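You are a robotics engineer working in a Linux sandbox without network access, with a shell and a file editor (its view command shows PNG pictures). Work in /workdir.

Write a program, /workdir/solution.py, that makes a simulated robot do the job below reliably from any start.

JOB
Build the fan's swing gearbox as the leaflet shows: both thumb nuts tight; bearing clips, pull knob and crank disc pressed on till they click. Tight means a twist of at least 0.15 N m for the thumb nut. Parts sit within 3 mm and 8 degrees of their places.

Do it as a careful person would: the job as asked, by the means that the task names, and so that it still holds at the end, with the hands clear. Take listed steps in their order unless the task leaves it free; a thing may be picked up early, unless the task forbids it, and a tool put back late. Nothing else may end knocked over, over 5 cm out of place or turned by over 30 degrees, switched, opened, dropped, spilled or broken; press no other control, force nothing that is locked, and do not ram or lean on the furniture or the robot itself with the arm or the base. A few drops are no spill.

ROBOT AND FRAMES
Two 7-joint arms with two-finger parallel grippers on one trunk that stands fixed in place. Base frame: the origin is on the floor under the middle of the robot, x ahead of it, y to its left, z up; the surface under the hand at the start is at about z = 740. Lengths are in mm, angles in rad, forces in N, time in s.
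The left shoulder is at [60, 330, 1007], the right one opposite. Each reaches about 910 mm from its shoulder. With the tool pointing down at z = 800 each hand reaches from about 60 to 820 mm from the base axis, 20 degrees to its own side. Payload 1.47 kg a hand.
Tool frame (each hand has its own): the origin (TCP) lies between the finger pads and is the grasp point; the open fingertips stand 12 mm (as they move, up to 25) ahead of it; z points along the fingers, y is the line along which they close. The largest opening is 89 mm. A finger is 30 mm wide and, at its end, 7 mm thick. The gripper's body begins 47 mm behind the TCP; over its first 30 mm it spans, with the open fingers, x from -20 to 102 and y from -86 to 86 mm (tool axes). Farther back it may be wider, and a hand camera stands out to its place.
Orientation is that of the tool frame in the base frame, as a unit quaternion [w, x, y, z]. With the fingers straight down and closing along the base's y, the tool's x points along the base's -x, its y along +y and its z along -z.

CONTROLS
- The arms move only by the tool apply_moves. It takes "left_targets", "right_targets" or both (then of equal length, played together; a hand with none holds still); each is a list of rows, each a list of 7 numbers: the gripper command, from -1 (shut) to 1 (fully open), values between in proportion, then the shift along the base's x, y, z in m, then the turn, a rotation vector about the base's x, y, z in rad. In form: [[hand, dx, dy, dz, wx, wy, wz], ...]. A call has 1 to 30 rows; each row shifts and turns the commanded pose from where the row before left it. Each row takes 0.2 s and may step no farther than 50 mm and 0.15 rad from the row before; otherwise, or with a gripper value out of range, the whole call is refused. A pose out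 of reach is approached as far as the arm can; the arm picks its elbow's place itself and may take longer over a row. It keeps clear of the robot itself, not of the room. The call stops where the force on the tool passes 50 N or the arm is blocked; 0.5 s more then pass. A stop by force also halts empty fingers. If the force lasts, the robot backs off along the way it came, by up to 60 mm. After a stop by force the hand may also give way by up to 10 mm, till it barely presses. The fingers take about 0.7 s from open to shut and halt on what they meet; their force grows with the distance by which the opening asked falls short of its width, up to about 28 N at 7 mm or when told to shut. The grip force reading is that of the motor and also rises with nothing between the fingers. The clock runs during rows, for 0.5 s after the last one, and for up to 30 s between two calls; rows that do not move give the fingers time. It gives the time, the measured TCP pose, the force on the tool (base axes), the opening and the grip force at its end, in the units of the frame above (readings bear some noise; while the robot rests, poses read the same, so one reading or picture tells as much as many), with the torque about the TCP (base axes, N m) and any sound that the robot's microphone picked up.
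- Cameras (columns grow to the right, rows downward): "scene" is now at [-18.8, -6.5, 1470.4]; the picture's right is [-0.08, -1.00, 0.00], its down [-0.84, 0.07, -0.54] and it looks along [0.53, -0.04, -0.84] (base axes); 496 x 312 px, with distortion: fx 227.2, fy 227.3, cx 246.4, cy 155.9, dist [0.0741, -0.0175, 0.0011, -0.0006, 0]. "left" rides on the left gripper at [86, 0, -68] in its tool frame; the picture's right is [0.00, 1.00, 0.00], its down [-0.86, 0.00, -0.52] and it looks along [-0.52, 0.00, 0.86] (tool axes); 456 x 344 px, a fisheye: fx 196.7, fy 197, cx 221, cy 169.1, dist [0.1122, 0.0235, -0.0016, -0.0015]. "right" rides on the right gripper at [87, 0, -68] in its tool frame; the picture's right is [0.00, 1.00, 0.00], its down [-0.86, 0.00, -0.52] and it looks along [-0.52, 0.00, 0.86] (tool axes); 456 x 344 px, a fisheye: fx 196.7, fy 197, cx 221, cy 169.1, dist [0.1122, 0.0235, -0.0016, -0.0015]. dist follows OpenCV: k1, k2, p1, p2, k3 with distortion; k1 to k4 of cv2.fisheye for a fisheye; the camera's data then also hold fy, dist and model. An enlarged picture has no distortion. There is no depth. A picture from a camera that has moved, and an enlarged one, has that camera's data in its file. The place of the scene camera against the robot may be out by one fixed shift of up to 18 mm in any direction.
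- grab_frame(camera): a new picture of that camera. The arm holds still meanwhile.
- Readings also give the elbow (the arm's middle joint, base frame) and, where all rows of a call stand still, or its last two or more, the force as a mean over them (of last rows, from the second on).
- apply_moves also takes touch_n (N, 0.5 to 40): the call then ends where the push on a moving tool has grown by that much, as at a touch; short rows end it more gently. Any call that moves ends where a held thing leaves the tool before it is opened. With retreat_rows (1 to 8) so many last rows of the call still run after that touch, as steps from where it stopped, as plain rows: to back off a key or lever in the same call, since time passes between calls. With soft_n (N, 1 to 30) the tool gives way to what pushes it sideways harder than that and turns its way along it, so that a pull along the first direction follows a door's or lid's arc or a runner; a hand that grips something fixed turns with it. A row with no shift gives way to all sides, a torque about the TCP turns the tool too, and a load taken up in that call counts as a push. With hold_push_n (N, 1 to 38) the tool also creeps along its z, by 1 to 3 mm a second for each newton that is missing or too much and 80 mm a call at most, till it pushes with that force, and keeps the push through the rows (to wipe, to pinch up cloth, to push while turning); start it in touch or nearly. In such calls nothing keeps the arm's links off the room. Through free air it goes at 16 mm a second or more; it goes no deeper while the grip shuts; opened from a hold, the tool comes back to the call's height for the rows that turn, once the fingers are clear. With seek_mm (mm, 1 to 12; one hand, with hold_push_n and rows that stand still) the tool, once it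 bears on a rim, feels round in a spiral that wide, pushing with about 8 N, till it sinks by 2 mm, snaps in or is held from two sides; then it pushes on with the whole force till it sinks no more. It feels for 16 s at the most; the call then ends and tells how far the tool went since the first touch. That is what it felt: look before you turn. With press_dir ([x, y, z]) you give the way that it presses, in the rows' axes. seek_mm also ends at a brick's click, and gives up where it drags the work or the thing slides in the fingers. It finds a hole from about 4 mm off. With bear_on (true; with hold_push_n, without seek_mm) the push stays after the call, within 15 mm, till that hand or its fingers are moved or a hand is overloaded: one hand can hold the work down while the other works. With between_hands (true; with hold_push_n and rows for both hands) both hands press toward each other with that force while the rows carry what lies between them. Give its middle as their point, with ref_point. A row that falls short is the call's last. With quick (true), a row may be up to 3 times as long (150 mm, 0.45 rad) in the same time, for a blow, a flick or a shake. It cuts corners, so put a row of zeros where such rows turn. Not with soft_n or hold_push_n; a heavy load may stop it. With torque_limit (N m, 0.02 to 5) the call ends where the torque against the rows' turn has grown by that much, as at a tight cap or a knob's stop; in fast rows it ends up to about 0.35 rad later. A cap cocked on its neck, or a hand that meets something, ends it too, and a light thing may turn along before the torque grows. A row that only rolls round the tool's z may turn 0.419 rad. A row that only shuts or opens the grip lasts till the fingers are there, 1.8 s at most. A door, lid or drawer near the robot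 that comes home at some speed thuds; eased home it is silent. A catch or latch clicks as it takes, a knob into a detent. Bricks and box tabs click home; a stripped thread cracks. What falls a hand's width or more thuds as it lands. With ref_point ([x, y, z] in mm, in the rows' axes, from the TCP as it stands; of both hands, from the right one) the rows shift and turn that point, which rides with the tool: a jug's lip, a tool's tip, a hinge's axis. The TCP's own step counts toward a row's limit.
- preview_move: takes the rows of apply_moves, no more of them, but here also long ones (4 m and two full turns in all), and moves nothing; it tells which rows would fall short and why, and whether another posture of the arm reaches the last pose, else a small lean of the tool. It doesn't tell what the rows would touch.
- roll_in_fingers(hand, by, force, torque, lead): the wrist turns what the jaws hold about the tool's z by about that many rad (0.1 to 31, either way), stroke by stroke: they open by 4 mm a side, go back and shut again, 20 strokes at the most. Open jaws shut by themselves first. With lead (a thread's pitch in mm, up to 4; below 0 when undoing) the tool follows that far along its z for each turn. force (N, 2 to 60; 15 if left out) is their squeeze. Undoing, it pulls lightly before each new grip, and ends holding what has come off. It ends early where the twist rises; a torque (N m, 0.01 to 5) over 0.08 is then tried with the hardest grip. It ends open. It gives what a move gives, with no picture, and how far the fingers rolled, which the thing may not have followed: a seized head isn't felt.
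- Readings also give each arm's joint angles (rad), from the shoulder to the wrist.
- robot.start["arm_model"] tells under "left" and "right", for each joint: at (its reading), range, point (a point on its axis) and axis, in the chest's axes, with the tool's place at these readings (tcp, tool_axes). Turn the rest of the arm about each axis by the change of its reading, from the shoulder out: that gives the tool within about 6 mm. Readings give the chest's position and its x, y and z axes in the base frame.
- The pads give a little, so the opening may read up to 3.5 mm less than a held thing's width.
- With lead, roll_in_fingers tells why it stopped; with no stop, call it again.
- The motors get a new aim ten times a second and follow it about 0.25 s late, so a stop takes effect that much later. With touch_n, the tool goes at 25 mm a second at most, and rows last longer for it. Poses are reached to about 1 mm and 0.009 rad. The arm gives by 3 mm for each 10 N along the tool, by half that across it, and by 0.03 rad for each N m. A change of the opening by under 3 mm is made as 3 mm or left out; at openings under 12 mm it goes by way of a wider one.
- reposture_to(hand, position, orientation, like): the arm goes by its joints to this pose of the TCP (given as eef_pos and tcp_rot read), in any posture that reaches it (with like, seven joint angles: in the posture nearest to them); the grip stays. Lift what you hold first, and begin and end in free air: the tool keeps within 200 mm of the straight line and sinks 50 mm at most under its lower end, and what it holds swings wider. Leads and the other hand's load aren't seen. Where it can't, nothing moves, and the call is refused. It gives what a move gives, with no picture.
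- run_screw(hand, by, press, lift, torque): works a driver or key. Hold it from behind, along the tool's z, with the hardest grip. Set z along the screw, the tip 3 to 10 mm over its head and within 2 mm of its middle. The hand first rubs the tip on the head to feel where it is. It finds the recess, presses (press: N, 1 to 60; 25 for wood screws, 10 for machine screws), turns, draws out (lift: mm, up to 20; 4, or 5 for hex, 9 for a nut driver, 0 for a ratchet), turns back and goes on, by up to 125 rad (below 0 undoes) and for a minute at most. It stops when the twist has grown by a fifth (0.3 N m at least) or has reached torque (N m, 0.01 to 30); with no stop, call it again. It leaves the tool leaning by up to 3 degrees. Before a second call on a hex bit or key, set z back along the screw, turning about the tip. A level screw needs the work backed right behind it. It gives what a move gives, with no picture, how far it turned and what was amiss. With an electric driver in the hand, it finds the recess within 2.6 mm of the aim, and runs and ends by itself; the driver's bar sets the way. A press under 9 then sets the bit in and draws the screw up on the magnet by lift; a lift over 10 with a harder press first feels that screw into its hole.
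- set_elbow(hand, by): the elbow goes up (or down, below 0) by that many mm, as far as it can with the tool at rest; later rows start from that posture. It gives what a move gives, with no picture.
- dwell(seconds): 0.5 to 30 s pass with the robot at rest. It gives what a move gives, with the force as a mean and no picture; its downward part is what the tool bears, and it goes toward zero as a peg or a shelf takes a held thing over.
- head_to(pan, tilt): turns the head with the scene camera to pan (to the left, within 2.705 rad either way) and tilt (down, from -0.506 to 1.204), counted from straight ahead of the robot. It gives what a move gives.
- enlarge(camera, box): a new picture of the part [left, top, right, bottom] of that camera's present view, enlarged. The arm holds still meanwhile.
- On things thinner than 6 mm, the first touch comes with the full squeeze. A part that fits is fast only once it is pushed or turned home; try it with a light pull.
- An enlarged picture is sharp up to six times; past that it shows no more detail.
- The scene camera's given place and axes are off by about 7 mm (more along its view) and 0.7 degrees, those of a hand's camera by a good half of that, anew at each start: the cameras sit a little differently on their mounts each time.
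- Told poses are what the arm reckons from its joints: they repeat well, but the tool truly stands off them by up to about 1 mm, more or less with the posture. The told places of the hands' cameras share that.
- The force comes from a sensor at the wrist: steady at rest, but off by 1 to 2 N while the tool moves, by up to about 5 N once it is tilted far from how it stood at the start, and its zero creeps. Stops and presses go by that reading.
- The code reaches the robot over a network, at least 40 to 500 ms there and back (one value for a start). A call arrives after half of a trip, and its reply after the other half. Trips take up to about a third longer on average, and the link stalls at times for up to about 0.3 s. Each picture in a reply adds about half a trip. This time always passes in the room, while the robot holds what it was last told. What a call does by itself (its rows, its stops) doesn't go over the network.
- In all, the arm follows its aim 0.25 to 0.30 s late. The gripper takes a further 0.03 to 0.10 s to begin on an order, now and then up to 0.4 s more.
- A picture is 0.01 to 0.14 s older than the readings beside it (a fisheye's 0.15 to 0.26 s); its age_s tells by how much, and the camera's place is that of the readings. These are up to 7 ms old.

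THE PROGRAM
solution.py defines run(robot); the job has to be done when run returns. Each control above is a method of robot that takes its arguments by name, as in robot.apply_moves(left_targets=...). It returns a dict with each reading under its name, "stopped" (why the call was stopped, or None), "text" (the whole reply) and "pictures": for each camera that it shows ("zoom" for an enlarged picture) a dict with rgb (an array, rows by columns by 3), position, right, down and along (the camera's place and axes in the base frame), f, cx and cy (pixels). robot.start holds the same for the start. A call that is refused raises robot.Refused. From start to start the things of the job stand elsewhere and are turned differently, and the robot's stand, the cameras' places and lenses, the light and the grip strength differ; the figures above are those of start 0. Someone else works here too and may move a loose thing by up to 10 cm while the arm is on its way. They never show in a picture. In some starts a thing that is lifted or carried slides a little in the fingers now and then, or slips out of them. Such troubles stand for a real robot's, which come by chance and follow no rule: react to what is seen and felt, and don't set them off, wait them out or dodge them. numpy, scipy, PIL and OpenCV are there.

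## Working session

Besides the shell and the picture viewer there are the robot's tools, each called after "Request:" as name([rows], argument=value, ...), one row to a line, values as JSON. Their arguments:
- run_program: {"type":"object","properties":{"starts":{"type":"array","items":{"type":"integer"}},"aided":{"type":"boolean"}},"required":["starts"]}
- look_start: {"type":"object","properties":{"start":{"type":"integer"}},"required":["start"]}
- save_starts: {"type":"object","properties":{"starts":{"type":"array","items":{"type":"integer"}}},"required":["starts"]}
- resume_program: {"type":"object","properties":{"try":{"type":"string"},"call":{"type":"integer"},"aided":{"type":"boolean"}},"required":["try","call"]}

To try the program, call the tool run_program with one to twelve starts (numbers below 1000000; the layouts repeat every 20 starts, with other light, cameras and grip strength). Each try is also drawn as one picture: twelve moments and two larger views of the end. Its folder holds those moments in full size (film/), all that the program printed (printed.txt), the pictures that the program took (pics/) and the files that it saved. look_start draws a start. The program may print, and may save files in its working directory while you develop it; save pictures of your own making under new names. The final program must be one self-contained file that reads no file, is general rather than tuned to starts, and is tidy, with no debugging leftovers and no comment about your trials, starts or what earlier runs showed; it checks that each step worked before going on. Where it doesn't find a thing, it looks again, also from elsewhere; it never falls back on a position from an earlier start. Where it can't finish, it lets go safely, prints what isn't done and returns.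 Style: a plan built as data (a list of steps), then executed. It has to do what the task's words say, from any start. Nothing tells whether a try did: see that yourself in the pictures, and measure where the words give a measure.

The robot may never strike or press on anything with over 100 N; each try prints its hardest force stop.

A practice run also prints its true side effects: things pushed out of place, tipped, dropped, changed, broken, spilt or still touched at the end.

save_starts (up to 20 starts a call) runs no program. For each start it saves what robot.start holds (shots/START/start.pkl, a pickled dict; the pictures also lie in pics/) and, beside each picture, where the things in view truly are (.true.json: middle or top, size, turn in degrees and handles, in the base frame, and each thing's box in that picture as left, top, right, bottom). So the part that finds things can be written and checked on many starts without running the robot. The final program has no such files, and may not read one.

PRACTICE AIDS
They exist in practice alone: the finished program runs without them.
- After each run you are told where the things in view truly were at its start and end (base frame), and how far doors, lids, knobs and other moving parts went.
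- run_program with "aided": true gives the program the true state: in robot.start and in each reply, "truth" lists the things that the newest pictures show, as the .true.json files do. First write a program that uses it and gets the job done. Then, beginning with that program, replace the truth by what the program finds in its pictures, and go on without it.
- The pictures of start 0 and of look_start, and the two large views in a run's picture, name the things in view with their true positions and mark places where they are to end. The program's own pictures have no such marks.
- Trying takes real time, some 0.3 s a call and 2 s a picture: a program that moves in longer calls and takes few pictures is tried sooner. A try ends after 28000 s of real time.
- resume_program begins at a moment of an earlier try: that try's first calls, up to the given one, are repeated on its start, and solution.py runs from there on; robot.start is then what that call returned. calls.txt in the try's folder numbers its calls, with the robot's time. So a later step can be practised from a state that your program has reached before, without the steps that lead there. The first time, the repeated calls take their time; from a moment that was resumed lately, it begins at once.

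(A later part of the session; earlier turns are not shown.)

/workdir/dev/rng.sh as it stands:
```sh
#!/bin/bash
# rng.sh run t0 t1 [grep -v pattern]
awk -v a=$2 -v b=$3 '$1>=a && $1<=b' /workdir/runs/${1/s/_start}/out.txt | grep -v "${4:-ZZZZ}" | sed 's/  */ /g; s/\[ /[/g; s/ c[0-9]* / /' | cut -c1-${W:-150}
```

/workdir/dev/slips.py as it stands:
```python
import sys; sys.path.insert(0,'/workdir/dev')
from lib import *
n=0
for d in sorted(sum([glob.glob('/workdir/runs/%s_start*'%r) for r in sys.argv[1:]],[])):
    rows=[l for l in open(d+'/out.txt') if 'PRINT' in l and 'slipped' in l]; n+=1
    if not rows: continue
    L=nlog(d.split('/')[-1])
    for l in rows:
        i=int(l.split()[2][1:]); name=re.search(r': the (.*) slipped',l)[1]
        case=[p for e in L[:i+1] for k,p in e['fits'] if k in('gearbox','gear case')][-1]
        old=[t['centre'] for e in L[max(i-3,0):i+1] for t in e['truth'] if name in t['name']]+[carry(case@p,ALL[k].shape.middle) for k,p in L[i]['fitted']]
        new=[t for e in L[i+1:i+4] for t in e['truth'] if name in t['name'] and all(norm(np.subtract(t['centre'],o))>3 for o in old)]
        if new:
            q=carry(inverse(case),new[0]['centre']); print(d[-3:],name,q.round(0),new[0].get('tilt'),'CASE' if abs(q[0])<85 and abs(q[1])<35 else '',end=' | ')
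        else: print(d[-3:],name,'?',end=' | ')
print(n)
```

View /workdir/pics/m.png

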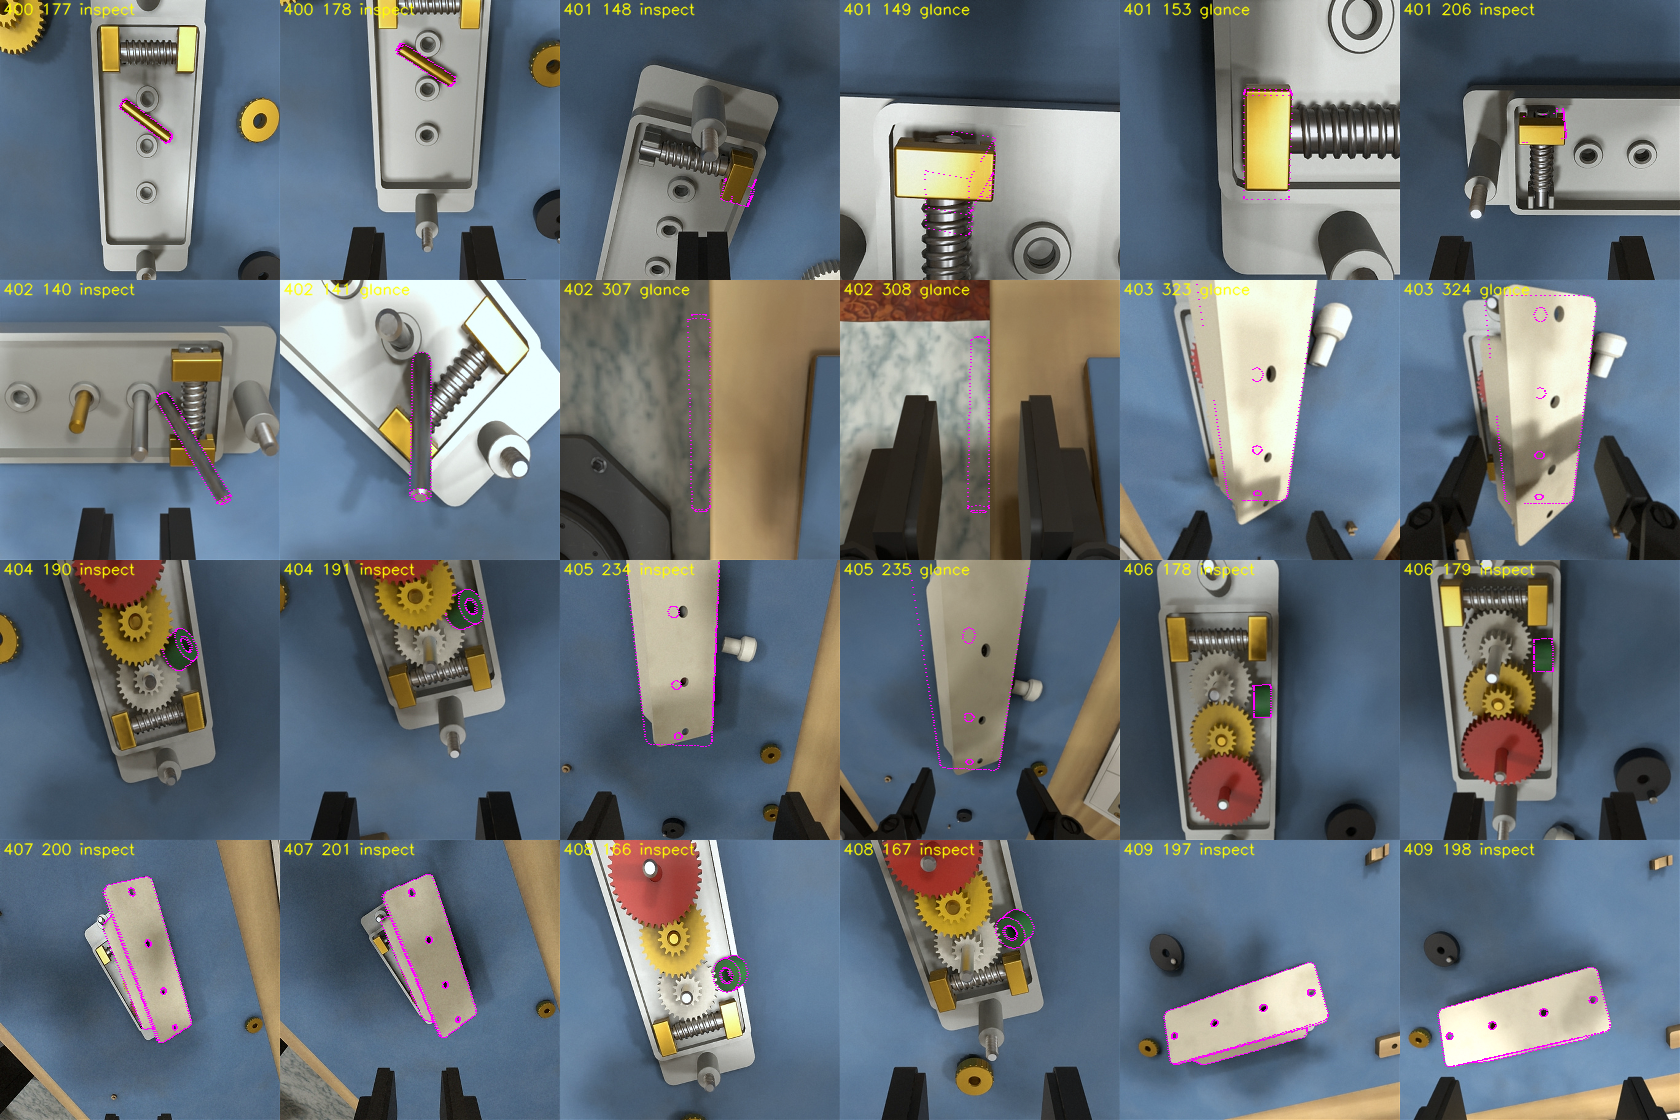

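```bash
cd /workdir && W=190 dev/rng.sh 048s402 1048 1400 "set_elbow\| then" | head -50; echo; W=190 dev/rng.sh 048s409 1321 1560 "set_elbow\| then" | head -30; echo;  W=190 dev/rng.sh 048s407 1486 1530 "set_elbow\| then" | head; W=190 dev/rng.sh 048s404 1381 1400 "set_elbow\| then"; W=190 dev/rng.sh 048s408 1154 1170 "set_elbow\| then";  W=190 dev/rng.sh 048s400 1400 1425 "set_elbow\| then"
```

```text
1048 v124 PRINT Trying to put in the first steel axle: TEST DROP.
1052 v125 track review gearbox at [537.6 -50.5 774.5] lean 0 yaw -90.0 err ? ev [0.66 0.93 2188.99] moved [0.28 0.11 0. ]
1052 v125 track review white worm wheel at [410.2 -7.6 756.5] lean 0 yaw -186.1 err [0.2 -0.6 0.5] ev [0.6 0.75 291.81] moved [0.27 -0.57 0. ]
1052 v125 track review crank disc at [600.8 -156.3 756.9] lean 0 yaw -78.6 err [0.8 -0.3 -0.1] ev [0.76 0.73 230.45] moved [0.94 -0.14 0. ]
1052 v125 track review gear spacer at [648.1 88.2 756.4] lean 0 yaw -268.7 err [0.1 0.2 0.4] ev [0.81 0.54 141.36] moved [-0.25 0.04 0. ]
1059 v127 locate long steel axle at [603.2 131.3 757.3] lean 58 yaw -86.9 err [-8.8 -77.7 -17.7] ev [0.46 -0.01 196.13] merit 0.6 no 2.1s
1066 v129 locate long steel axle at [621.3 169.9 761.8] lean 62 yaw -91.4 err [9.3 -39.1 -13.2] ev [0.51 -0.03 213.52] merit 1.2 no 1.9s
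1066 v129 grasp long steel axle 0.63 left w6 o20 pitch -0 tip [0. 0. 36.5] tool [612.4 209.3 809.1] yaw 89 tilt 0 0.2s
1078 v130 track glance long steel axle at [612.7 209.2 775. ] lean 0 yaw 89.5 err [0.7 0.2 -0. ] ev [0.74 0.57 57.82] moved [0.27 -0.09 0. ]
1082 v130 feel free tips [-259.8 75. 58. ] miss [-0.1 0.2 -0.4] F [0. 0.7 0.1]
1082 v131 track glance long steel axle at [612.4 209.3 775. ] lean 0 yaw 89.5 err [0.4 0.3 -0. ] ev [0.69 0.58 91.2 ] moved [-0.26 0.16 0. ]
1085 v131 feel free tips [-259.8 75.1 36.2] miss [0.2 0.1 -0. ] F [-0.1 0.9 -0.1]
1086 v131 opening 6.0 asked 0 N 26.7
1089 v132 load [0.3 -0. 0.2] pitch -0.0 [0.59 0.54 66.12] err [0.6 0. 0.6]
1089 v132 goal [537.5 -25.1 811.2] yaw -15 tilt 0 lean 0 0.0s
1097 v133 track glance gearbox at [537.7 -50.3 774.5] lean 0 yaw -89.9 err ? ev [0.75 0.97 2076.41] moved [0.13 0.24 0.04]
1100 v134 load [-0.1 0. -0.1] pitch -0.0 [0.61 0.68 66.97] err [0.1 -0.3 -0. ]
1105 v134 feel free part [-24.9 0.3 42. ] low 15.0 miss [0.3 -0.4 0.3] F [-0.4 0.7 -0.5]
1105 v135 track glance gearbox at [537.9 -50.1 774.6] lean 0 yaw -89.9 err ? ev [0.67 0.71 2142.5 ] moved [0.25 0.19 0.06]
1105 v136 load [-0.3 0.1 -0.2] pitch 0.0 [0.66 0.24 66.29] err [1.2 -0.4 -0.7]
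1110 v136 feel free part [-25.3 0.3 28.9] low 1.9 miss [0.3 0. 2.4] F [-0.7 2. 2.2]
1122 v138 track measure gearbox at [537.9 -50. 774.6] lean 0 yaw -89.9 err ? ev [0.67 0.72 3337.16] moved [0.26 0.33 0.02]
1122 v138 track measure gearbox at [537.9 -50. 776.1] lean 0 yaw -89.9 err ? ev [0.68 0.74 3403.56] moved [0.25 0.3 0.03]
1122 v138 MEASURE long steel axle True miss [0.2 -0. -0.3] ang 0.3 ev [0.77 0.2 165.55] err [0.9 0.3 -0.3]
1122 v138 STEP put in the second steel axle real 1968 cpu 197
1129 v140 locate long steel axle at [550.4 -4.2 775.4] lean 40 yaw 43.6 err [0.4 -0.2 -0.6] ev [0.7 0.31 174. ] merit 5.1 OK 30.7s
1129 v140 grasp long steel axle 1.52 left w6 o20 pitch -23 tip [9.5 0. 45.2] tool [569.4 13.9 806.8] yaw 44 tilt 17 0.8s
1148 v141 track glance long steel axle at [550. -4.1 775.4] lean 40 yaw 43.2 err [-0. -0.1 -0.6] ev [0.71 0.17 73.19] moved [-0.37 0.03 0. ]
1148 v141 PRINT Trying to put in the second steel axle: the long steel axle is not where it was.
1153 v142 track review gearbox at [538.3 -50. 775.8] lean 0 yaw -89.8 err ? ev [0.69 0.96 2408.95] moved [0.34 -0.03 0. ]
1153 v142 track review yellow double gear at [565.1 132.8 759.9] lean 0 yaw -208.1 err [-1.9 -59.2 -0.1] ev [0.02 0. 281.3 ] moved [-1.88 -2.21 0. ]
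1153 v142 track review white worm wheel at [410.5 -7.2 756.5] lean 0 yaw -186.1 err [0.5 -0.2 0.5] ev [0.66 0.73 323.38] moved [0.62 -0.15 0. ]
1153 v142 track review gear spacer at [648.6 88.8 756.4] lean 0 yaw -268.7 err [0.6 0.8 0.4] ev [0.69 0.58 123.07] moved [0.17 0.64 0. ]
1163 v144 locate yellow double gear at [567.3 192.2 759.9] lean 0 yaw 28.9 err [0.3 0.2 -0.1] ev [0.63 0.71 577.38] merit 14.1 OK 10.5s
1194 v150 locate long steel axle at [621.9 200.9 758.9] lean 90 yaw -269.8 err [71.9 204.9 -17.1] ev [0.44 0.03 265.4 ] merit 0.8 no 3.7s
1205 v152 locate long steel axle at [550. -4. 776.3] lean 40 yaw 43.6 err [0. -0. 0.3] ev [0.67 0.2 157.21] merit 3.9 no 37.9s
1224 v153 track review gearbox at [538.4 -50. 775.8] lean 0 yaw -89.8 err ? ev [0.68 0.96 2408.71] moved [0.1 -0.01 0. ]
1224 v153 track review white worm wheel at [410.7 -7.2 756.5] lean 0 yaw -186.1 err [0.7 -0.2 0.5] ev [0.64 0.69 322.85] moved [0.81 -0.22 0. ]
1224 v153 track review gear spacer at [648.5 88.6 756.4] lean 0 yaw -268.7 err [0.5 0.6 0.4] ev [0.7 0.53 123.08] moved [0.06 0.5 0. ]
1224 v153 track review yellow double gear at [566.9 192.3 759.9] lean 0 yaw 28.9 err [-0.1 0.3 -0.1] ev [0.73 0.92 280.04] moved [-0.42 0.08 0. ]
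1248 v159 locate long steel axle at [621.9 200.9 758.4] lean 90 yaw -269.8 err [71.9 204.9 -17.6] ev [0.54 0.03 215.28] merit 1.9 no 3.8s
1338 v176 locate gear cover at [609.8 -355.2 761.7] lean 0 yaw -189.5 err [-0.2 -0.2 0.7] ev [0.85 0.86 2077.18] merit 40.3 OK 11.8s
1349 v178 locate large red gear at [401.9 -195.1 757.4] lean 0 yaw -96.3 err [-0.1 -0.1 0.4] ev [0.75 0.65 461.93] merit 13.4 OK 12.4s
1365 v180 locate yellow double gear at [567.2 192.3 759.9] lean 0 yaw 0.0 err [0.2 0.3 -0.1] ev [0.62 0.72 581.3 ] merit 13.9 OK 15.5s
1379 v182 locate white worm wheel at [410.6 -7.2 756.5] lean 0 yaw -67.1 err [0.6 -0.2 0.5] ev [0.68 0.56 562.17] merit 13.2 OK 13.9s
1398 v184 locate crank disc at [600.2 -156. 756.9] lean 0 yaw -80.0 err [0.2 -0. -0.1] ev [0.78 0.88 469.06] merit 17.8 OK 63.8s

1321 v190 PRINT Trying to put on the cover: TEST DROP.
1325 v191 track review gearbox at [587.8 -51.3 775.9] lean 0 yaw -90.4 err ? ev [0.19 0.49 2663.72] moved [-0.1 -0.53 0. ]
1330 v192 level_fit gearbox at [566.3 -28.9 775.9] lean 0 yaw -90.1 err ? ev [0.18 0. 2712.65] 25.4s
1341 v193 level_fit gearbox at [586.6 -69.2 775.9] lean 0 yaw -83.3 err ? ev [0.12 0.12 2487.67] 30.3s
1350 v194 level_fit gearbox at [568.9 -78.4 775.9] lean 0 yaw -89.8 err ? ev [0.12 0.03 2661.49] 27.2s
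1361 v195 level_fit gearbox at [569.9 -18.5 775.9] lean 0 yaw -87.7 err ? ev [0.17 0.04 2655.79] 24.3s
1370 v196 level_fit gearbox at [587. -40.8 775.9] lean 0 yaw -89.1 err ? ev [0.12 0.36 2683.02] 26.2s
1370 v196 track find_gearbox crank disc at [498.7 -107.7 756.9] lean 0 yaw 34.1 err [-0.3 -0.7 -0.1] ev [0.74 0.85 245.47] moved [-0.24 -0.94 0. ]
1370 v196 track find_gearbox thumb nut at [584.7 -176.7 754.4] lean 0 yaw 86.2 err [-0.3 -0.7 0.4] ev [0.76 0.77 149.09] moved [-0.05 -0.83 0. ]
1383 v198 locate gear cover at [577.7 -48. 788.6] lean 40 yaw 89.8 err [-0.3 0. 0.6] ev [0.8 0.91 1537.79] merit 28.5 OK 10.6s
1383 v198 grasp gear cover none 0.0s
1383 v198 grasp gear cover none 0.0s
1383 v198 PRINT Trying to put on the cover: there is no way to grip the gear cover.
1391 v199 track review gearbox at [582.6 -57.9 775.9] lean 0 yaw -88.4 err ? ev [0.11 0.41 2815.9 ] moved [-5.32 -7.06 0. ]
1396 v200 level_fit gearbox at [581. -40.2 775.9] lean 0 yaw -88.4 err ? ev [0.14 0.43 2827.87] 20.2s
1405 v201 level_fit gearbox at [677.2 164.6 775.9] lean 0 yaw -90.4 err ? ev [0.16 0.04 2516.69] 23.4s
1414 v202 level_fit gearbox at [581.8 -51.9 775.9] lean 0 yaw -88.4 err ? ev [0.14 0.42 2828.73] 20.9s
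1423 v203 level_fit gearbox at [570.1 -18.3 775.9] lean 0 yaw -87.7 err ? ev [0.17 0.04 2659.23] 21.6s
1432 v204 level_fit gearbox at [587.3 -40.5 775.9] lean 0 yaw -89.1 err ? ev [0.12 0.37 2682.96] 27.8s
1432 v204 track find_gearbox crank disc at [499.2 -107.2 756.9] lean 0 yaw 35.9 err [0.2 -0.2 -0.1] ev [0.75 0.7 260.16] moved [0.29 -0.48 0. ]
1432 v204 track find_gearbox thumb nut at [584.9 -175.8 754.4] lean 0 yaw 86.2 err [-0.1 0.2 0.4] ev [0.74 0.76 156.96] moved [0.14 0.1 0. ]
1444 v206 locate gear cover at [578.3 -47.3 772.8] lean 14 yaw -268.5 err [0.3 0.7 -15.2] ev [0.57 0.58 1477.62] merit 15.0 no 70.2s
1444 v206 grasp gear cover 1.74 left w59 o73 pitch -0 tip [0. 0. 11.3] tool [573.9 -48.4 791.3] yaw 92 tilt -3 0.7s
1487 v207 track glance gear cover at [578.4 -48.1 772.8] lean 14 yaw -268.3 err [0.4 -0.1 -15.2] ev [0.31 0.38 603.93] moved [0.16 -0.83 0. ]
1487 v207 PRINT Trying to put on the cover: the gear cover is not where it was.
1491 v208 track review gearbox at [587.8 -50.5 775.9] lean 0 yaw -90.1 err ? ev [0.22 0.55 2505.11] moved [-0.1 0.31 0. ]
1494 v209 level_fit gearbox at [572.8 -50.7 775.9] lean 0 yaw -88.5 err ? ev [0.19 0.21 2500.07] 25.8s
1503 v210 level_fit gearbox at [571.1 -19.1 775.9] lean 0 yaw -87.9 err ? ev [0.18 0.04 2492.94] 26.8s
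1523 v211 level_fit gearbox at [573. -35.5 775.9] lean 0 yaw -86.7 err ? ev [0.13 0.28 2342.74] 26.3s
1534 v212 level_fit gearbox at [581.9 -49.3 775.9] lean 0 yaw -84.2 err ? ev [0.13 0.21 2600.03] 24.8s

1486 v196 PRINT Trying to put on the cover: TEST DROP.
1504 v197 track review gearbox at [636.4 49.3 776. ] lean 0 yaw -89.7 err [-0.6 -0.7 0.5] ev [0.33 0.54 2677.6 ] moved [-0.53 -0.14 0. ]
1504 v197 track review thumb nut at [758.5 -85.7 754.4] lean 0 yaw -124.5 err [-0.5 1.3 0.4] ev [0.63 0.85 149.43] moved [-0.5 0.86 0. ]
1511 v199 locate gear cover at [660.2 56.7 761.4] lean 0 yaw 82.1 err [1.2 2.7 -25.6] ev [0.58 0.55 1542.18] merit 17.9 no 23.8s
1524 v201 locate gear cover at [657.7 53.7 786.9] lean 37 yaw 79.4 err [-1.3 -0.3 -0.1] ev [0.74 0.77 1364.73] merit 22.8 OK 43.5s
1524 v201 grasp gear cover none 0.0s
1524 v201 grasp gear cover none 0.0s
1524 v201 PRINT Trying to put on the cover: there is no way to grip the gear cover.
1381 v188 PRINT Trying to put on the clutch sleeve: TEST DROP.
1387 v189 track review gearbox at [538.4 -0.2 776.1] lean 0 yaw -90.4 err ? ev [0.73 0.98 2499.49] moved [0.39 -0.05 0. ]
1387 v189 track review thumb nut at [609.3 -11.8 754.4] lean 0 yaw 7.2 err [0.3 0.2 0.4] ev [0.73 0.86 167.95] moved [0.25 0.12 0. ]
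1393 v191 locate clutch sleeve at [519.4 17.2 766.6] lean 56 yaw 24.2 err [0.4 0.2 0.6] ev [0.72 0.9 167.98] merit 8.5 OK 33.5s
1393 v191 grasp clutch sleeve none 22.8s
1393 v191 grasp clutch sleeve none 87.3s
1393 v191 PRINT Trying to put on the clutch sleeve: there is no way to grip the clutch sleeve.
1154 v164 PRINT Trying to put on the clutch sleeve: TEST DROP.
1158 v165 track review gearbox at [436.9 0.4 776. ] lean 0 yaw -90.0 err ? ev [0.75 0.93 2701.19] moved [0.16 0.33 0. ]
1158 v165 track review thumb nut at [457.4 113.7 754.4] lean 0 yaw -257.8 err [-0.6 0.7 0.4] ev [0.83 0.89 152.49] moved [0.07 0.46 0. ]
1164 v167 locate clutch sleeve at [413.2 24.6 765.8] lean 33 yaw -2.0 err [0.2 0.6 -0.2] ev [0.77 0.89 189.01] merit 9.5 OK 22.5s
1164 v167 grasp clutch sleeve none 70.2s
1164 v167 grasp clutch sleeve none 35.9s
1164 v167 PRINT Trying to put on the clutch sleeve: there is no way to grip the clutch sleeve.
1400 v173 PRINT Trying to put in the brass axle: TEST DROP.
1404 v174 track review gearbox at [487.2 -52.2 774.5] lean 0 yaw -90.5 err ? ev [0.75 0.97 2201.81] moved [0.07 -0.86 0. ]
1404 v174 track review large red gear at [352.4 -195.6 758.2] lean 0 yaw -114.5 err [0.4 -0.6 1.2] ev [0.69 0.95 241.61] moved [0.58 -0.49 0. ]
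1404 v174 track review yellow double gear at [417.9 11.5 759.9] lean 0 yaw 76.0 err [-0.1 -1.5 -0.1] ev [0.73 0.89 312.69] moved [-0.08 -1.44 0. ]
1404 v174 track review crank disc at [571. -135.6 756.9] lean 0 yaw -92.8 err [-0. -1.6 -0.1] ev [0.81 0.84 238.27] moved [-0.02 -1.61 0. ]
1404 v174 track review thumb nut at [639.6 -143.1 746.4] lean 0 yaw -159.6 err [-0.4 -1.1 0.4] ev [0.61 0.86 154.36] moved [-0.52 -1.14 0. ]
1404 v174 track review thumb nut at [551.8 -37.3 754.4] lean 0 yaw -178.4 err [-0.2 -1.3 0.4] ev [0.77 0.84 165.89] moved [-0.34 -1.19 0. ]
1404 v174 track review gear spacer at [417.8 78.3 756.4] lean 0 yaw 81.4 err [-0.2 -1.7 0.4] ev [0.75 0.73 141.45] moved [-0.35 -1.58 0. ]
1420 v178 locate short brass axle at [487.3 -37.6 757.4] lean 90 yaw -213.9 err [0.3 -1.6 0.4] ev [0.82 0.95 160.25] merit 9.8 OK 35.6s
1420 v178 grasp short brass axle none 7.8s
1420 v178 grasp short brass axle none 154.8s
1420 v178 PRINT Trying to put in the brass axle: there is no way to grip the short brass axle.
```

```bash
cd /workdir && sed -n 1,96p src/d_parts.py; sed -n 110,135p src/d_parts.py; sed -n 143,190p src/d_parts.py; python3 dev/slips.py 039 040 044 045 046 047 048 2>&1 | tail -45 | cut -c1-150
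```

```text
# ---------------------------------------------------------------- the parts, the bench and the gripper

TABLE_Z = 740.0
BOARD_Z = 748.0
BOARD_HALF = np.array([175.0, 390.0])
FULL_OPENING = 88.8

# Places along the case, from its middle; the worm's end is the negative one.
WORM_X, CLUTCH_X, IDLER_X, CRANK_X, STUD_X = -46.43, -25.44, -1.68, 25.35, 70.95
BEARING_Y = 19.0
NUT_PITCH = 1.0
TIGHT, WELL_TIGHT = 0.15, 0.205


class Grip:
    """Where a part is pinched: across the y axis of a frame in it, on a patch of its side."""

    def __init__(self, width, zs, half_x=0.0, frame=np.eye(4)):
        self.width = width
        self.zs = zs
        self.half_x = half_x
        self.frame = frame


def endwise(length, half, zs=None):
    """The grip on both ends of a lying part, which serves to get it out of a tight place."""
    return Grip(length, zs or (-half, half), half, shift(Z * length / 2) @ turn(X * 90 * DEG))


@dataclass(eq=False)
class Kind:
    """A kind of part. Its z axis points up once it is fitted; ups are the axes that can point up at rest."""
    name: str
    colour: str
    shape: Shape
    grips: list = ()
    ups: tuple = (Z,)
    round_about: np.ndarray = None
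    same_reversed: bool = True
    same_inverted: bool = False
    number: int = 1
    least_clarity: float = 0.78

    @property
    def grain(self):
        """The finest detail that counts while the part is searched for."""
        toothed = any(solid.rims[:, 6].any() for solid in self.shape.solids)
        return max(1.1 if toothed else 0.55, self.shape.reach / 40)

    @cached_property
    def symmetries(self):
        return [turn(Z * np.pi * a) @ with_point_at(turn(X * np.pi * b), self.shape.middle, self.shape.middle)
                for a in range(1 + self.same_reversed) for b in range(1 + self.same_inverted)]

    def equivalents(self, pose):
        """Poses that cannot be told from the given one."""
        if self.round_about is not Z:
            return pose @ np.array(self.symmetries)
        return pose @ np.concatenate([end @ SPINS for end in self.symmetries[:1 + self.same_inverted]])

    def lean(self, pose):
        """How far the part is from standing as it will when fitted."""
        return np.arccos(np.clip(abs(pose[2, 2]) if self.same_inverted else pose[2, 2], -1, 1))

    def misfit(self, poses, other):
        """The angle between poses of the part and another one, as far as its symmetry lets it matter."""
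        turns = [np.swapaxes(poses[..., :3, :3], -1, -2) @ (other @ same)[:3, :3] for same in self.symmetries]
        if self.round_about is None:
            cosines = (np.trace(turns, axis1=-2, axis2=-1) - 1) / 2
        else:
            cosines = turns @ self.round_about @ self.round_about
        return np.arccos(np.clip(cosines.max(0), -1, 1))


def bore(height):
    return [(0, 3.85), (0.6, 3.2), (height - 0.6, 3.2), (height, 3.85)]


def stepped(*steps):
    """The outline of stacked cylinders, each given as (top, radius)."""
    feet = [0] + [top for top, _ in steps]
    return [point for foot, (top, radius) in zip(feet, steps) for point in ((foot, radius), (top, radius))]


def gear(*steps):
    return Shape(Lathe(stepped(*steps), [(0, 3.2), (steps[-1][0], 3.2)], [r for _, r in steps if r > 7]))


def axle(length):
    return Shape(Lathe([(0, 2), (1, 3), (length - 1, 3), (length, 2)]))


def mirrored(outline):
    return [(-z, radius) for z, radius in outline[::-1]] + outline


CLIP = Kind("bearing clip", "brass", Shape(
    Slab((-4.35, 4.35), (-9.1, 9.1), (4.5, 11.7), spacing=1.2),
    *[Slab((-4.35, 4.35), (a * 6.5, a * 9.15), (0, 4.5), spacing=1.2) for a in (-1, 1)]),
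    [Grip(18.6, (2, 11.8), 4.5), Grip(9, (4.5, 11.8), 6, turn(Z * 90 * DEG)), endwise(11.9, 4.3, (6.5, 9.1))],
    (Z, X, -Z, Y), number=2)
STEEL_AXLE = Kind("long steel axle", "grey", axle(54), [Grip(6, (36, 53)), Grip(6, (22, 32)), endwise(54, 1.8)],
                  (Z, X), Z, same_inverted=True, number=2, least_clarity=0.62)
BRASS_AXLE = Kind("short brass axle", "brass", axle(34), [Grip(6, (20, 33)), endwise(34, 1.8)], (Z, X), Z,
                  same_inverted=True)
WHEEL = Kind("white worm wheel", "white", gear((8, 15.6), (17, 7.2)),
             [Grip(31.2, (0, 8))], (Z, X, -Z), Z, least_clarity=0.72)
DOUBLE_GEAR = Kind("yellow double gear", "yellow", gear((8.8, 6.5), (15.8, 16.6), (23.8, 7.2)),
                   [Grip(33.2, (8.8, 15.8))], (Z, X, -Z), Z)
SPACER = Kind("gear spacer", "black", Shape(Lathe(stepped((16.8, 6.5)), bore(16.8))),
              [Grip(13, (6, 16.8)), endwise(16.8, 4.5)], (Z, X), Z, same_inverted=True, least_clarity=0.95)
RED_GEAR = Kind("large red gear", "red", gear((8, 19.5)), [Grip(39.2, (0, 8))], (Z, X), Z, same_inverted=True)
SLEEVE = Kind("clutch sleeve", "green", Shape(Lathe(stepped((9, 8)), bore(9))),
              [Grip(16, (0, 9)), endwise(9, 5.5)], (Z, X), Z, same_inverted=True)
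COVER = Kind("gear cover", "white", Shape(
    Slab((-80, 80), (-29.5, 29.5), (22.7, 26.7), 6),
    Slab((-61, 61), (-29.5, 29.5), (0, 24), 6, wall=3),
    *[Lathe([(26.69, r), (26.7, r)], pose=shift(X * x))
      for x, r in ((-STUD_X, 3.35), (CLUTCH_X, 3.6), (CRANK_X, 3.6), (STUD_X, 3.35))]),
    [Grip(59, (10, 26.7), 10)], (Z, -Z), least_clarity=0.95)
NUT = Kind("thumb nut", "brass", Shape(Lathe(stepped((3.8, 6.5), (12.8, 10.65)), bore(12.8))),
           [Grip(22, (3.8, 12.8)), endwise(12.8, 4.5)], (Z, X, -Z), Z, number=2)

RACK_HOLES = [(110, y, 25) for y in (171, 215, 259)]
BOARD = Kind("work board", "blue", Shape(Slab((-175, 175), (-390, 390), (-8, 0), spacing=15)))
FIXTURES = Kind("board's rack, rests and pegs", "wood", Shape(
    Slab((99, 121), (155, 275), (0, 10), 3),
    *[Slab((x - 3, x + 3), (143, 157), (0, 17)) for x in (-109, -71)],
    *[Lathe(stepped((11, 2.9)), pose=shift([x, y, 0])) for x, y in ((15, 225), (15, 295), (-10, -285))],
    Lathe(stepped((5, 9), (12, 2.8)), pose=shift([-100, -145, 0]))))
LEAFLET = Kind("leaflet", "white", Shape(Slab((0, 2), (-211, 211), (0, 305), pose=turn(Y * 27 * DEG), spacing=10)),
               same_reversed=False)


def tip_reach(opening):
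    """How far the fingertips stand ahead of the TCP; the fingers swing on an arc."""
    return np.sqrt(55 ** 2 - (opening / 2 - 8.93) ** 2) - 30.04


@lru_cache(maxsize=200)
def finger_shape(opening):
    gap, tip = opening / 2, tip_reach(opening)
    layers = [(16.6, -0.4, -0.3, 7.2, 4.9), (8, 8.3, 7.2, 13.5, 0)]
    return Shape(Slab((-22, 24), (-55, 55), (-100, -44)),
                 *[Slab((-half, half), (tip - 50, tip - back), (side * (gap + inner), side * (gap + outer)),
                        corner, pose=turn(X * 90 * DEG))
                   for half, back, inner, outer, corner in layers for side in (-1, 1)])


@lru_cache(maxsize=200)
def hand_balls(opening):
    """The hand and wrist as rows of x, y, z and radius in the tool frame; the fingers are points."""
    gap, tip = opening / 2, tip_reach(opening)
    rim = [(x, 0) for x in (1.8, 5.4, 8.4, 10.9)] + [(13.4, 0.65), (15.15, 2.45)]
    rim += [(15.8, back) for back in (4.9, 9, 13, 18, 23, 28, 33, 39)]
    quarter = [(x, gap + out, tip - back, 0) for x, back in rim for out in (0.5, 3.7, 6.93)]
    quarter += [(x, gap + out, tip - back, 0) for x in (2.7, 8)
                for out, back in ((10, 4.2), (13.1, 8.3), (13.1, 14), (13.1, 20), (13.1, 26), (13.1, 32))]
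    quarter += [(8, gap + 10, tip - 45, 9), (8, gap + 22, tip - 56, 9), (8, gap + 33, -40, 10), (8, gap + 42, -48, 10),
                (2, 10, -64, 22), (2, 32, -64, 22), (2, 30, -88, 24)]
    balls = [(a * x, b * y, z, r) for x, y, z, r in quarter for a in (-1, 1) for b in (-1, 1)]
    balls += [(0, 0, z, 40) for z in range(-120, -290, -30)]
    balls += [(-38, 0, -98, 24), (0, -45, -162, 14), (90, 0, -82, 21), (65, 0, -102, 15), (48, 0, -115, 15)]
    return np.array(balls, float)


277 thumb nut [-68.  48.   6.] 180  | 277 thumb nut [-227. -104.    6.] 180  | 279 yellow double gear [ -88. -159.   13.] 41  | 292 yellow double gear
```

```bash
cd /workdir && cat dev/slips.py; python3 dev/slips.py 030 031 032 033 034 035 036 039 040 044 045 046 047 048 2>&1 | tr '|' '\n' | cut -c1-80 | paste - - - | column -t -s$'\t'; grep -h "slipped from" runs/0[34]*/out.txt | sed 's/.*: the //' | sort | uniq -c | sort -rn
```

```text
import sys; sys.path.insert(0,'/workdir/dev')
from lib import *
n=0
for d in sorted(sum([glob.glob('/workdir/runs/%s_start*'%r) for r in sys.argv[1:]],[])):
    rows=[l for l in open(d+'/out.txt') if 'PRINT' in l and 'slipped' in l]; n+=1
    if not rows: continue
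    L=nlog(d.split('/')[-1])
    for l in rows:
        i=int(l.split()[2][1:]); name=re.search(r': the (.*) slipped',l)[1]
        case=[p for e in L[:i+1] for k,p in e['fits'] if k in('gearbox','gear case')][-1]
        old=[t['centre'] for e in L[max(i-3,0):i+1] for t in e['truth'] if name in t['name']]+[carry(case@p,ALL[k].shape.middle) for k,p in L[i]['fitted']]
        new=[t for e in L[i+1:i+4] for t in e['truth'] if name in t['name'] and all(norm(np.subtract(t['centre'],o))>3 for o in old)]
        if new:
            q=carry(inverse(case),new[0]['centre']); print(d[-3:],name,q.round(0),new[0].get('tilt'),'CASE' if abs(q[0])<85 and abs(q[1])<35 else '',end=' | ')
        else: print(d[-3:],name,'?',end=' | ')
print(n)
     10 bearing clip slipped from the fingers.
      7 thumb nut slipped from the fingers.
      6 steel worm slipped from the fingers.
      6 long steel axle slipped from the fingers.
      5 yellow double gear slipped from the fingers.
      4 gear spacer slipped from the fingers.
      3 white worm wheel slipped from the fingers.
      3 pull knob slipped from the fingers.
      2 short brass axle slipped from the fingers.
      2 gear cover slipped from the fingers.
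      2 crank disc slipped from the fingers.
      1 large red gear slipped from the fingers.
      1 clutch sleeve slipped from the fingers.bash: column: command not found
```

```bash
cd /workdir && cat src/a_base.py src/b_kin.py src/f_hand.py
```

```text
"""Builds the fan's swing gearbox as its leaflet shows.

The job is the list PLAN at the end of this file. For each step the part is found with the
hand cameras, stood upright if need be, gripped, measured in the fingers, put in its seat by
touch, and checked. Lengths are in mm, forces in N, angles in rad; poses are 4 x 4 matrices.
"""
import copy
import itertools
from contextlib import contextmanager
from dataclasses import dataclass, replace
from functools import cached_property, lru_cache

import cv2
import numpy as np
from scipy.optimize import least_squares
from scipy.spatial.transform import Rotation

DEG = np.pi / 180
X, Y, Z = np.eye(3)


class Setback(Exception):
    """One attempt at a step went wrong; the step may be tried again."""


class CannotFinish(Exception):
    """The job cannot go on."""


# ---------------------------------------------------------------- geometry

def turn(vector):
    """The pose that only turns, by a rotation vector."""
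    pose = np.eye(4)
    pose[:3, :3] = cv2.Rodrigues(np.asarray(vector, float))[0]
    return pose


def shift(vector):
    """The pose that only shifts."""
    pose = np.eye(4)
    pose[:3, 3] = vector
    return pose


def inverse(pose):
    back = np.eye(4)
    back[:3, :3] = pose[:3, :3].T
    back[:3, 3] = -pose[:3, 3] @ pose[:3, :3]
    return back


def carry(pose, points):
    """Points of a pose's own frame, in the frame that the pose is given in."""
    return np.asarray(points, float) @ pose[:3, :3].T + pose[:3, 3]


def rotvec(pose):
    return Rotation.from_matrix(pose[:3, :3]).as_rotvec()


def norm(vectors):
    return np.sqrt(np.square(vectors).sum(-1))


def unit(vectors):
    return vectors / (norm(vectors)[..., None] + 1e-12)


def wrap(angle):
    return (angle + np.pi) % (2 * np.pi) - np.pi


def heading(vector):
    return np.arctan2(vector[1], vector[0])


def angle_between(a, b):
    return np.arctan2(norm(np.cross(a, b)), np.dot(a, b))


def swing(a, b):
    """The smallest turn that brings direction a to direction b."""
    axis = np.cross(a, b)
    if norm(axis) < 1e-6:
        axis = np.cross(a, np.eye(3)[np.argmin(np.abs(a))])
    return turn(unit(axis) * angle_between(a, b))


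def with_point_at(pose, point, place):
    """The pose shifted so that a point of its own frame comes to a place."""
    return shift(np.asarray(place, float) - carry(pose, point)) @ pose


def attitude(yaw, tilt=0.0):
    """The tool pointing down. At yaw 0 its camera is on the robot's side; tilt raises the camera."""
    return turn(Z * yaw) @ turn(Y * (np.pi + tilt))


def yaw_of(tool):
    return heading(np.cross(tool[:3, 1], Z))


def tilt_of(tool):
    return np.arctan2(tool[..., 2, 0], -tool[..., 2, 2])


def upright(tool, z):
    """The tool pointing straight down, moved to a height."""
    return shift([*tool[:2, 3], z]) @ attitude(yaw_of(tool))


def grid(half, step):
    """Offsets that fill a box of the given half sizes."""
    return np.stack(np.meshgrid(*[np.arange(-(h // step), h // step + 1) * step for h in half]), -1).reshape(-1, 3)


SPINS = np.array([turn(Z * 15 * DEG * k) for k in range(24)])


# ---------------------------------------------------------------- the arms' reach
# Written for the right arm; the left one is its mirror image.

SHOULDER = np.array([60.0, -330.0, 1007.0])
UPPER_ARM = np.array([52.5, 0.0, 293.0])
FOREARM = np.array([-77.5, 0.0, 342.5])
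WRIST_TO_TOOL = np.array([-76.0, 0.0, 247.0])
WRIST_ROLLS = np.tile(np.linspace(-2.9, 2.9, 150), 2)
EASY_JOINTS = [0.0, -0.5, 0.0, 2.3, 0.0, 1.4, 2.0]
MIRROR = {"right": np.eye(4), "left": np.diag([1.0, -1.0, 1.0, 1.0])}


def about(axis, angles):
    """One rotation matrix for each angle, about axis 1 (y) or 2 (z)."""
    a, b = (axis + 1) % 3, (axis + 2) % 3
    out = np.zeros((len(angles), 3, 3))
    out[:, axis, axis] = 1
    out[:, a, a] = out[:, b, b] = np.cos(angles)
    out[:, b, a] = np.sin(angles)
    out[:, a, b] = -np.sin(angles)
    return out


def strains(pose):
    """For each of WRIST_ROLLS, how strained the arm is with its tool in a pose (inf where it cannot be)."""
    q7 = WRIST_ROLLS
    flipped = np.arange(len(q7)) >= len(q7) / 2
    hand = pose[:3, :3] @ about(2, np.pi - q7)
    reach = pose[:3, 3] - hand @ WRIST_TO_TOOL - SHOULDER
    a, b = norm(UPPER_ARM), norm(FOREARM)
    bend = (norm(reach) ** 2 - a * a - b * b) / (2 * a * b)
    q4 = np.arccos(np.clip(bend, -1, 1)) + angle_between(UPPER_ARM, FOREARM)
    back4 = -(about(1, -q4) @ UPPER_ARM + FOREARM)
    back6 = -np.einsum("nij,ni->nj", hand, reach)
    sine = -back6[:, 1] / back4[:, 0]
    q5 = np.arcsin(np.clip(sine, -1, 1))
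    q5 = wrap(np.where(flipped, np.pi - q5, q5))
    q6 = wrap(np.arctan2(np.cos(q5) * back4[:, 0], back4[:, 2]) - np.arctan2(back6[:, 0], back6[:, 2]))
    elbow = hand @ about(1, -q6) @ about(2, -q5) @ about(1, -q4) @ UPPER_ARM
    outward = unit(np.cross(reach, Z))
    swivel = np.arctan2((elbow * outward).sum(1), (elbow * np.cross(outward, unit(reach))).sum(1))
    slack = np.c_[q4 - 0.55, 3.159 - q4, q6 + 1.658, 3.054 - np.abs(q7)]
    near_head = np.maximum(elbow[:, 1] - 0.3 * elbow[:, 0] - 120, 0) / 25
    strain = 2 * swivel ** 2 + 0.15 * q5 ** 2 + 8 * np.square(np.maximum(0.45 - slack, 0)).sum(1) + near_head ** 2
    untwisted = np.abs(q5) < min(0.6 + 2.6 * angle_between(pose[:3, 2], -Z), 2.4)
    wrist_ahead = reach[:, :2] @ unit((pose[:3, 3] - SHOULDER)[:2]) > 90
    valid = ((np.abs(bend) < 1) & (np.abs(sine) < 1) & (slack.min(1) > 0.08) & wrist_ahead
             & (np.abs(swivel) < 0.8) & untwisted & (reach[:, 2] + SHOULDER[2] > pose[2, 3] + 100))
    across_trunk = max(pose[1, 3] - min(100, pose[0, 3] - 250), 0) / 100
    return np.where(valid, strain + across_trunk ** 2, np.inf)


def levelled(tool, shoulder):
    """The tool pointing straight down at its height, drawn in or out to where the arm can hold it so."""
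    out = (tool[:3, 3] - shoulder) * [1, 1, 0]
    return shift(unit(out) * np.clip(norm(out), 230, 670) - out) @ upright(tool, tool[2, 3])


def posture(side, pose):
    """The strain of the easiest posture for a tool pose, and its last joint's angle.

    The tool gets there from higher up, where it is tilted; the wrist stays on the side where it was before that.
    """
    pose = MIRROR[side] @ pose @ MIRROR[side]
    above = shift(Z * max(850 - pose[2, 3], 0)) @ pose
    level = strains(levelled(above, SHOULDER))
    before = WRIST_ROLLS[level.argmin()]
    steep = tilt_of(pose) > 35 * DEG
    same_side = (WRIST_ROLLS * before > 0) & (abs(before) > 0.65) if steep else np.abs(WRIST_ROLLS - before) < 1.5
    high, low = np.where(same_side, [strains(above), strains(pose)], np.inf)
    return max(level.min(), high.min(), low.min()) * (1 + steep), WRIST_ROLLS[low.argmin()]


# ---------------------------------------------------------------- cameras and hands

class Camera:
    """One of the robot's cameras, with what has been learned about its mounting and its colour cast."""

    def __init__(self, robot, name):
        self.robot = robot
        self.name = name
        self.lens = robot.start["pictures"][name]
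        self.correction = np.eye(4)
        self.gains = np.ones(3)

    def look(self, pose, point, size, screens=()):
        """An enlarged view, size mm wide, of a point; pose is the camera's as the robot tells it."""
        lens = self.lens
        matrix = np.array([[lens["f"], 0, lens["cx"]], [0, lens["fy"], lens["cy"]], [0, 0, 1]])
        rim = carry(inverse(pose @ self.correction), point) + size / 2 * np.array([-X, -Y, X, Y])
        project = cv2.fisheye.projectPoints if lens["model"] == "fisheye" else cv2.projectPoints
        pixels = project(rim[None], 0 * X, 0 * X, matrix, np.array(lens["dist"], float))[0].reshape(4, 2)
        limits = np.array(lens["rgb"].shape[1::-1])
        first = np.clip(pixels.min(0), 0, limits - 30)
        box = np.r_[first, np.clip(pixels.max(0), first + 30, limits)].tolist()
        picture = self.robot.enlarge(camera=self.name, box=box)["pictures"]["zoom"]
        return View(picture, self.correction, self.gains, screens)

    def balance(self, view):
        """Takes out the colour cast, by the board's blue in a view."""
        blue = view.rgb[(view.rgb[..., 2] > 1.15 * view.rgb[..., 0]) & (view.rgb[..., 1] > 50)]
        if len(blue) > 2000:
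            self.gains = self.gains * BOARD_BLUE / np.median(blue / blue[:, 1:2], 0)


def line(start, end, stride, sweep=None):
    """Poses from start (left out) to end, in a straight line; sweep is the turn about the vertical."""
    if sweep is None:
        sweep = wrap(yaw_of(end) - yaw_of(start))
    lean = rotvec(inverse(start) @ turn(-Z * sweep) @ end)
    way = end[:3, 3] - start[:3, 3]
    count = 1 + int(max(norm(way) / stride, (abs(sweep) + norm(lean)) / 0.145))
    return [with_point_at(turn(Z * sweep * s) @ start @ turn(lean * s), 0 * X, start[:3, 3] + way * s)
            for s in np.arange(1, count + 1) / count]


def gap_between(a, b):
    """How far apart two tool poses are, a turn counted as the way of a point 50 mm off."""
    return max(norm(a[:3, 3] - b[:3, 3]), 50 * norm(rotvec(inverse(a) @ b)))


class Hand:
    """Moves one hand and keeps its latest readings. load is what it holds, in the tool's frame."""

    def __init__(self, robot, side, sounds):
        self.robot = robot
        self.side = side
        self.sense = MIRROR[side][1, 1]
        self.shoulder = carry(MIRROR[side], SHOULDER)
        self.parking = MIRROR[side] @ shift([380, -560, 1020]) @ attitude(1.2) @ MIRROR[side]
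        self.sounds = sounds
        self.note(robot.start)
        self.aim = self.pose
        self.grip = self.opening
        self.load = self.slipped = None
        self.missed = []
        self.camera = Camera(robot, side)
        self.mount = inverse(self.pose) @ camera_pose(self.camera.lens)

    def note(self, reply):
        def reading(name):
            return np.array(reply[f"{self.side}_{name}"], float)
        self.pose = shift(reading("eef_pos")) @ turn(Rotation.from_quat(np.roll(reading("tcp_rot"), -1)).as_rotvec())
        self.opening = float(reading("opening"))
        self.force = reading("ft_force")
        self.torque = reading("ft_torque")
        self.joints = reading("joint angles")
        self.sounds += [row for row in reply["text"].splitlines() if row.startswith("heard")]
        return reply

    def look(self, point, size, screens=()):
        fingers = Thing(Kind("fingers", "black", finger_shape(round(self.opening, 1))), self.pose)
        return self.camera.look(self.pose @ self.mount, point, size, [fingers, *screens])

    def load_hides(self, points):
        """Whether the load is in the way of the camera's sight of points in the tool's frame."""
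        return self.load and self.load.hides(points, self.mount[:3, 3]).any()

    def follow(self, path, **options):
        """Moves through the poses, one row each. Returns why it was stopped, or None."""
        for first in range(0, len(path), 30):
            poses = [self.aim] + path[first:first + 30]
            grip = np.clip(2 * self.grip / FULL_OPENING - 1, -1, 1)
            rows = [np.r_[grip, (b[:3, 3] - a[:3, 3]) / 1000, rotvec(b @ inverse(a))].tolist()
                    for a, b in zip(poses, poses[1:])]
            stopped = self.note(self.robot.apply_moves(**{f"{self.side}_targets": rows}, **options))["stopped"]
            self.aim = self.pose if stopped else poses[-1]
            if self.load and self.opening < self.grip + 1.5:
                self.slipped, self.load = self.load, None
                raise Setback(f"the {self.slipped.kind.name} slipped from the fingers")
            if stopped:
                return stopped
        return None

    def open_to(self, opening):
        if abs(opening - self.grip) > 0.3:
            self.grip = opening
            self.follow([self.aim] * 2)

    def move(self, path):
        """Moves through free air. True if the tool ends where it should."""
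        goal = path[-1]
        for attempt in range(4):
            stopped = self.follow(path + [goal])
            if stopped:
                raise Setback(f"the {self.side} hand was stopped: {stopped}")
            miss = gap_between(self.pose, goal)
            if miss < 0.9 + 0.5 * attempt:
                return True
            if miss > 4:
                self.raise_elbow()
            elif attempt == 0:
                self.follow([goal] * 2)
            self.aim = self.pose
            path = line(self.aim, goal, 20)
        return False

    def raise_elbow(self):
        self.note(self.robot.set_elbow(hand=self.side, by=200))
        self.aim = self.pose

    def straighten(self):
        """Brings an elbow that has drifted aside back up. False if an empty arm's shoulder stays twisted round."""
        goal = self.aim
        if abs(self.joints[2]) > 0.6:
            self.raise_elbow()
            self.move(line(self.aim, goal, 20))
        return self.load or abs(self.joints[2]) < 1.5

    def untangle(self):
        """Unwinds the wrist, takes the hand high up, and there brings the arm into an easy posture by its joints."""
        easy = with_point_at(self.parking, 0 * X, self.parking[:3, 3] * [1, 0.5, 1] + Z * 40)
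        level = upright(self.aim, self.aim[2, 3] + 30) @ turn(-Z * 0.4 * self.sense * self.joints[6])
        for stop in (level, upright(level, easy[2, 3]), with_point_at(level, 0 * X, easy[:3, 3])):
            self.follow(line(self.aim, stop, 30) + [stop])
            self.aim = self.pose
        orientation = np.roll(Rotation.from_matrix(easy[:3, :3]).as_quat(), 1)
        self.note(self.robot.reposture_to(hand=self.side, position=easy[:3, 3].tolist(),
                                          orientation=orientation.tolist(), like=EASY_JOINTS))
        self.aim = self.pose

    def strain(self, pose):
        """How hard a tool pose is for the arm; the more so over or under one that it did not get to."""
        near = [gap_between(shift(Z * (missed[2, 3] - pose[2, 3])) @ pose, missed) < 25 for missed in self.missed]
        return posture(self.side, pose)[0] + 8 * sum(near)

    def feel_to(self, goal, touch=3.0, stride=4.0):
        """Moves slowly in a straight line till it touches something. True if it did."""
        touched = self.follow(line(self.aim, goal, stride), touch_n=touch) is not None
        if not touched and gap_between(self.pose, goal) > 5:
            self.fall_short(goal)
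        return touched

    def spin(self, by, lead):
        """Turns what is between the fingers, stroke by stroke. Returns why it was stopped, or None."""
        stopped = self.note(self.robot.roll_in_fingers(hand=self.side, by=float(by), force=20, lead=lead))["stopped"]
        self.aim, self.grip = self.pose, self.opening
        return stopped

    def wring(self, twist):
        """One slow stroke to the right with the hardest grip; once that gets hard, it goes on in small steps till the
        twist (N m) is borne. The readings jitter, so the third greatest counts as what is borne; it is returned."""
        back = self.sense * self.joints[6] + 0.75
        self.move(line(self.aim, self.aim @ turn(-Z * back), 5, back))
        start, opening, idle, felt = self.aim, self.grip, self.torque[2], [0.0] * 3
        self.open_to(0)
        if self.follow([start @ turn(Z * 0.05 * row) for row in range(30)], torque_limit=twist / 2):
            while sorted(felt)[-3] < twist and len(felt) < 25:
                self.follow([self.aim @ turn(Z * 0.025)] * 3)
                felt.append(self.torque[2] - idle)
        self.open_to(opening)
        self.follow([with_point_at(self.aim, 0 * X, start[:3, 3])])
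        return sorted(felt)[-3]

    def fall_short(self, goal):
        self.aim = self.pose
        self.missed.append(goal)
        raise Setback(f"the {self.side} hand does not get to its goal")

    def sweep_to(self, goal):
        """The turn about the vertical that leads to the goal without winding up the wrist."""
        swing_round = wrap(heading(goal[:3, 3] - self.shoulder) - heading(self.pose[:3, 3] - self.shoulder))
        likely = swing_round + self.sense * (self.joints[6] - posture(self.side, goal)[1])
        return likely + wrap(yaw_of(goal) - yaw_of(self.aim) - likely)
```

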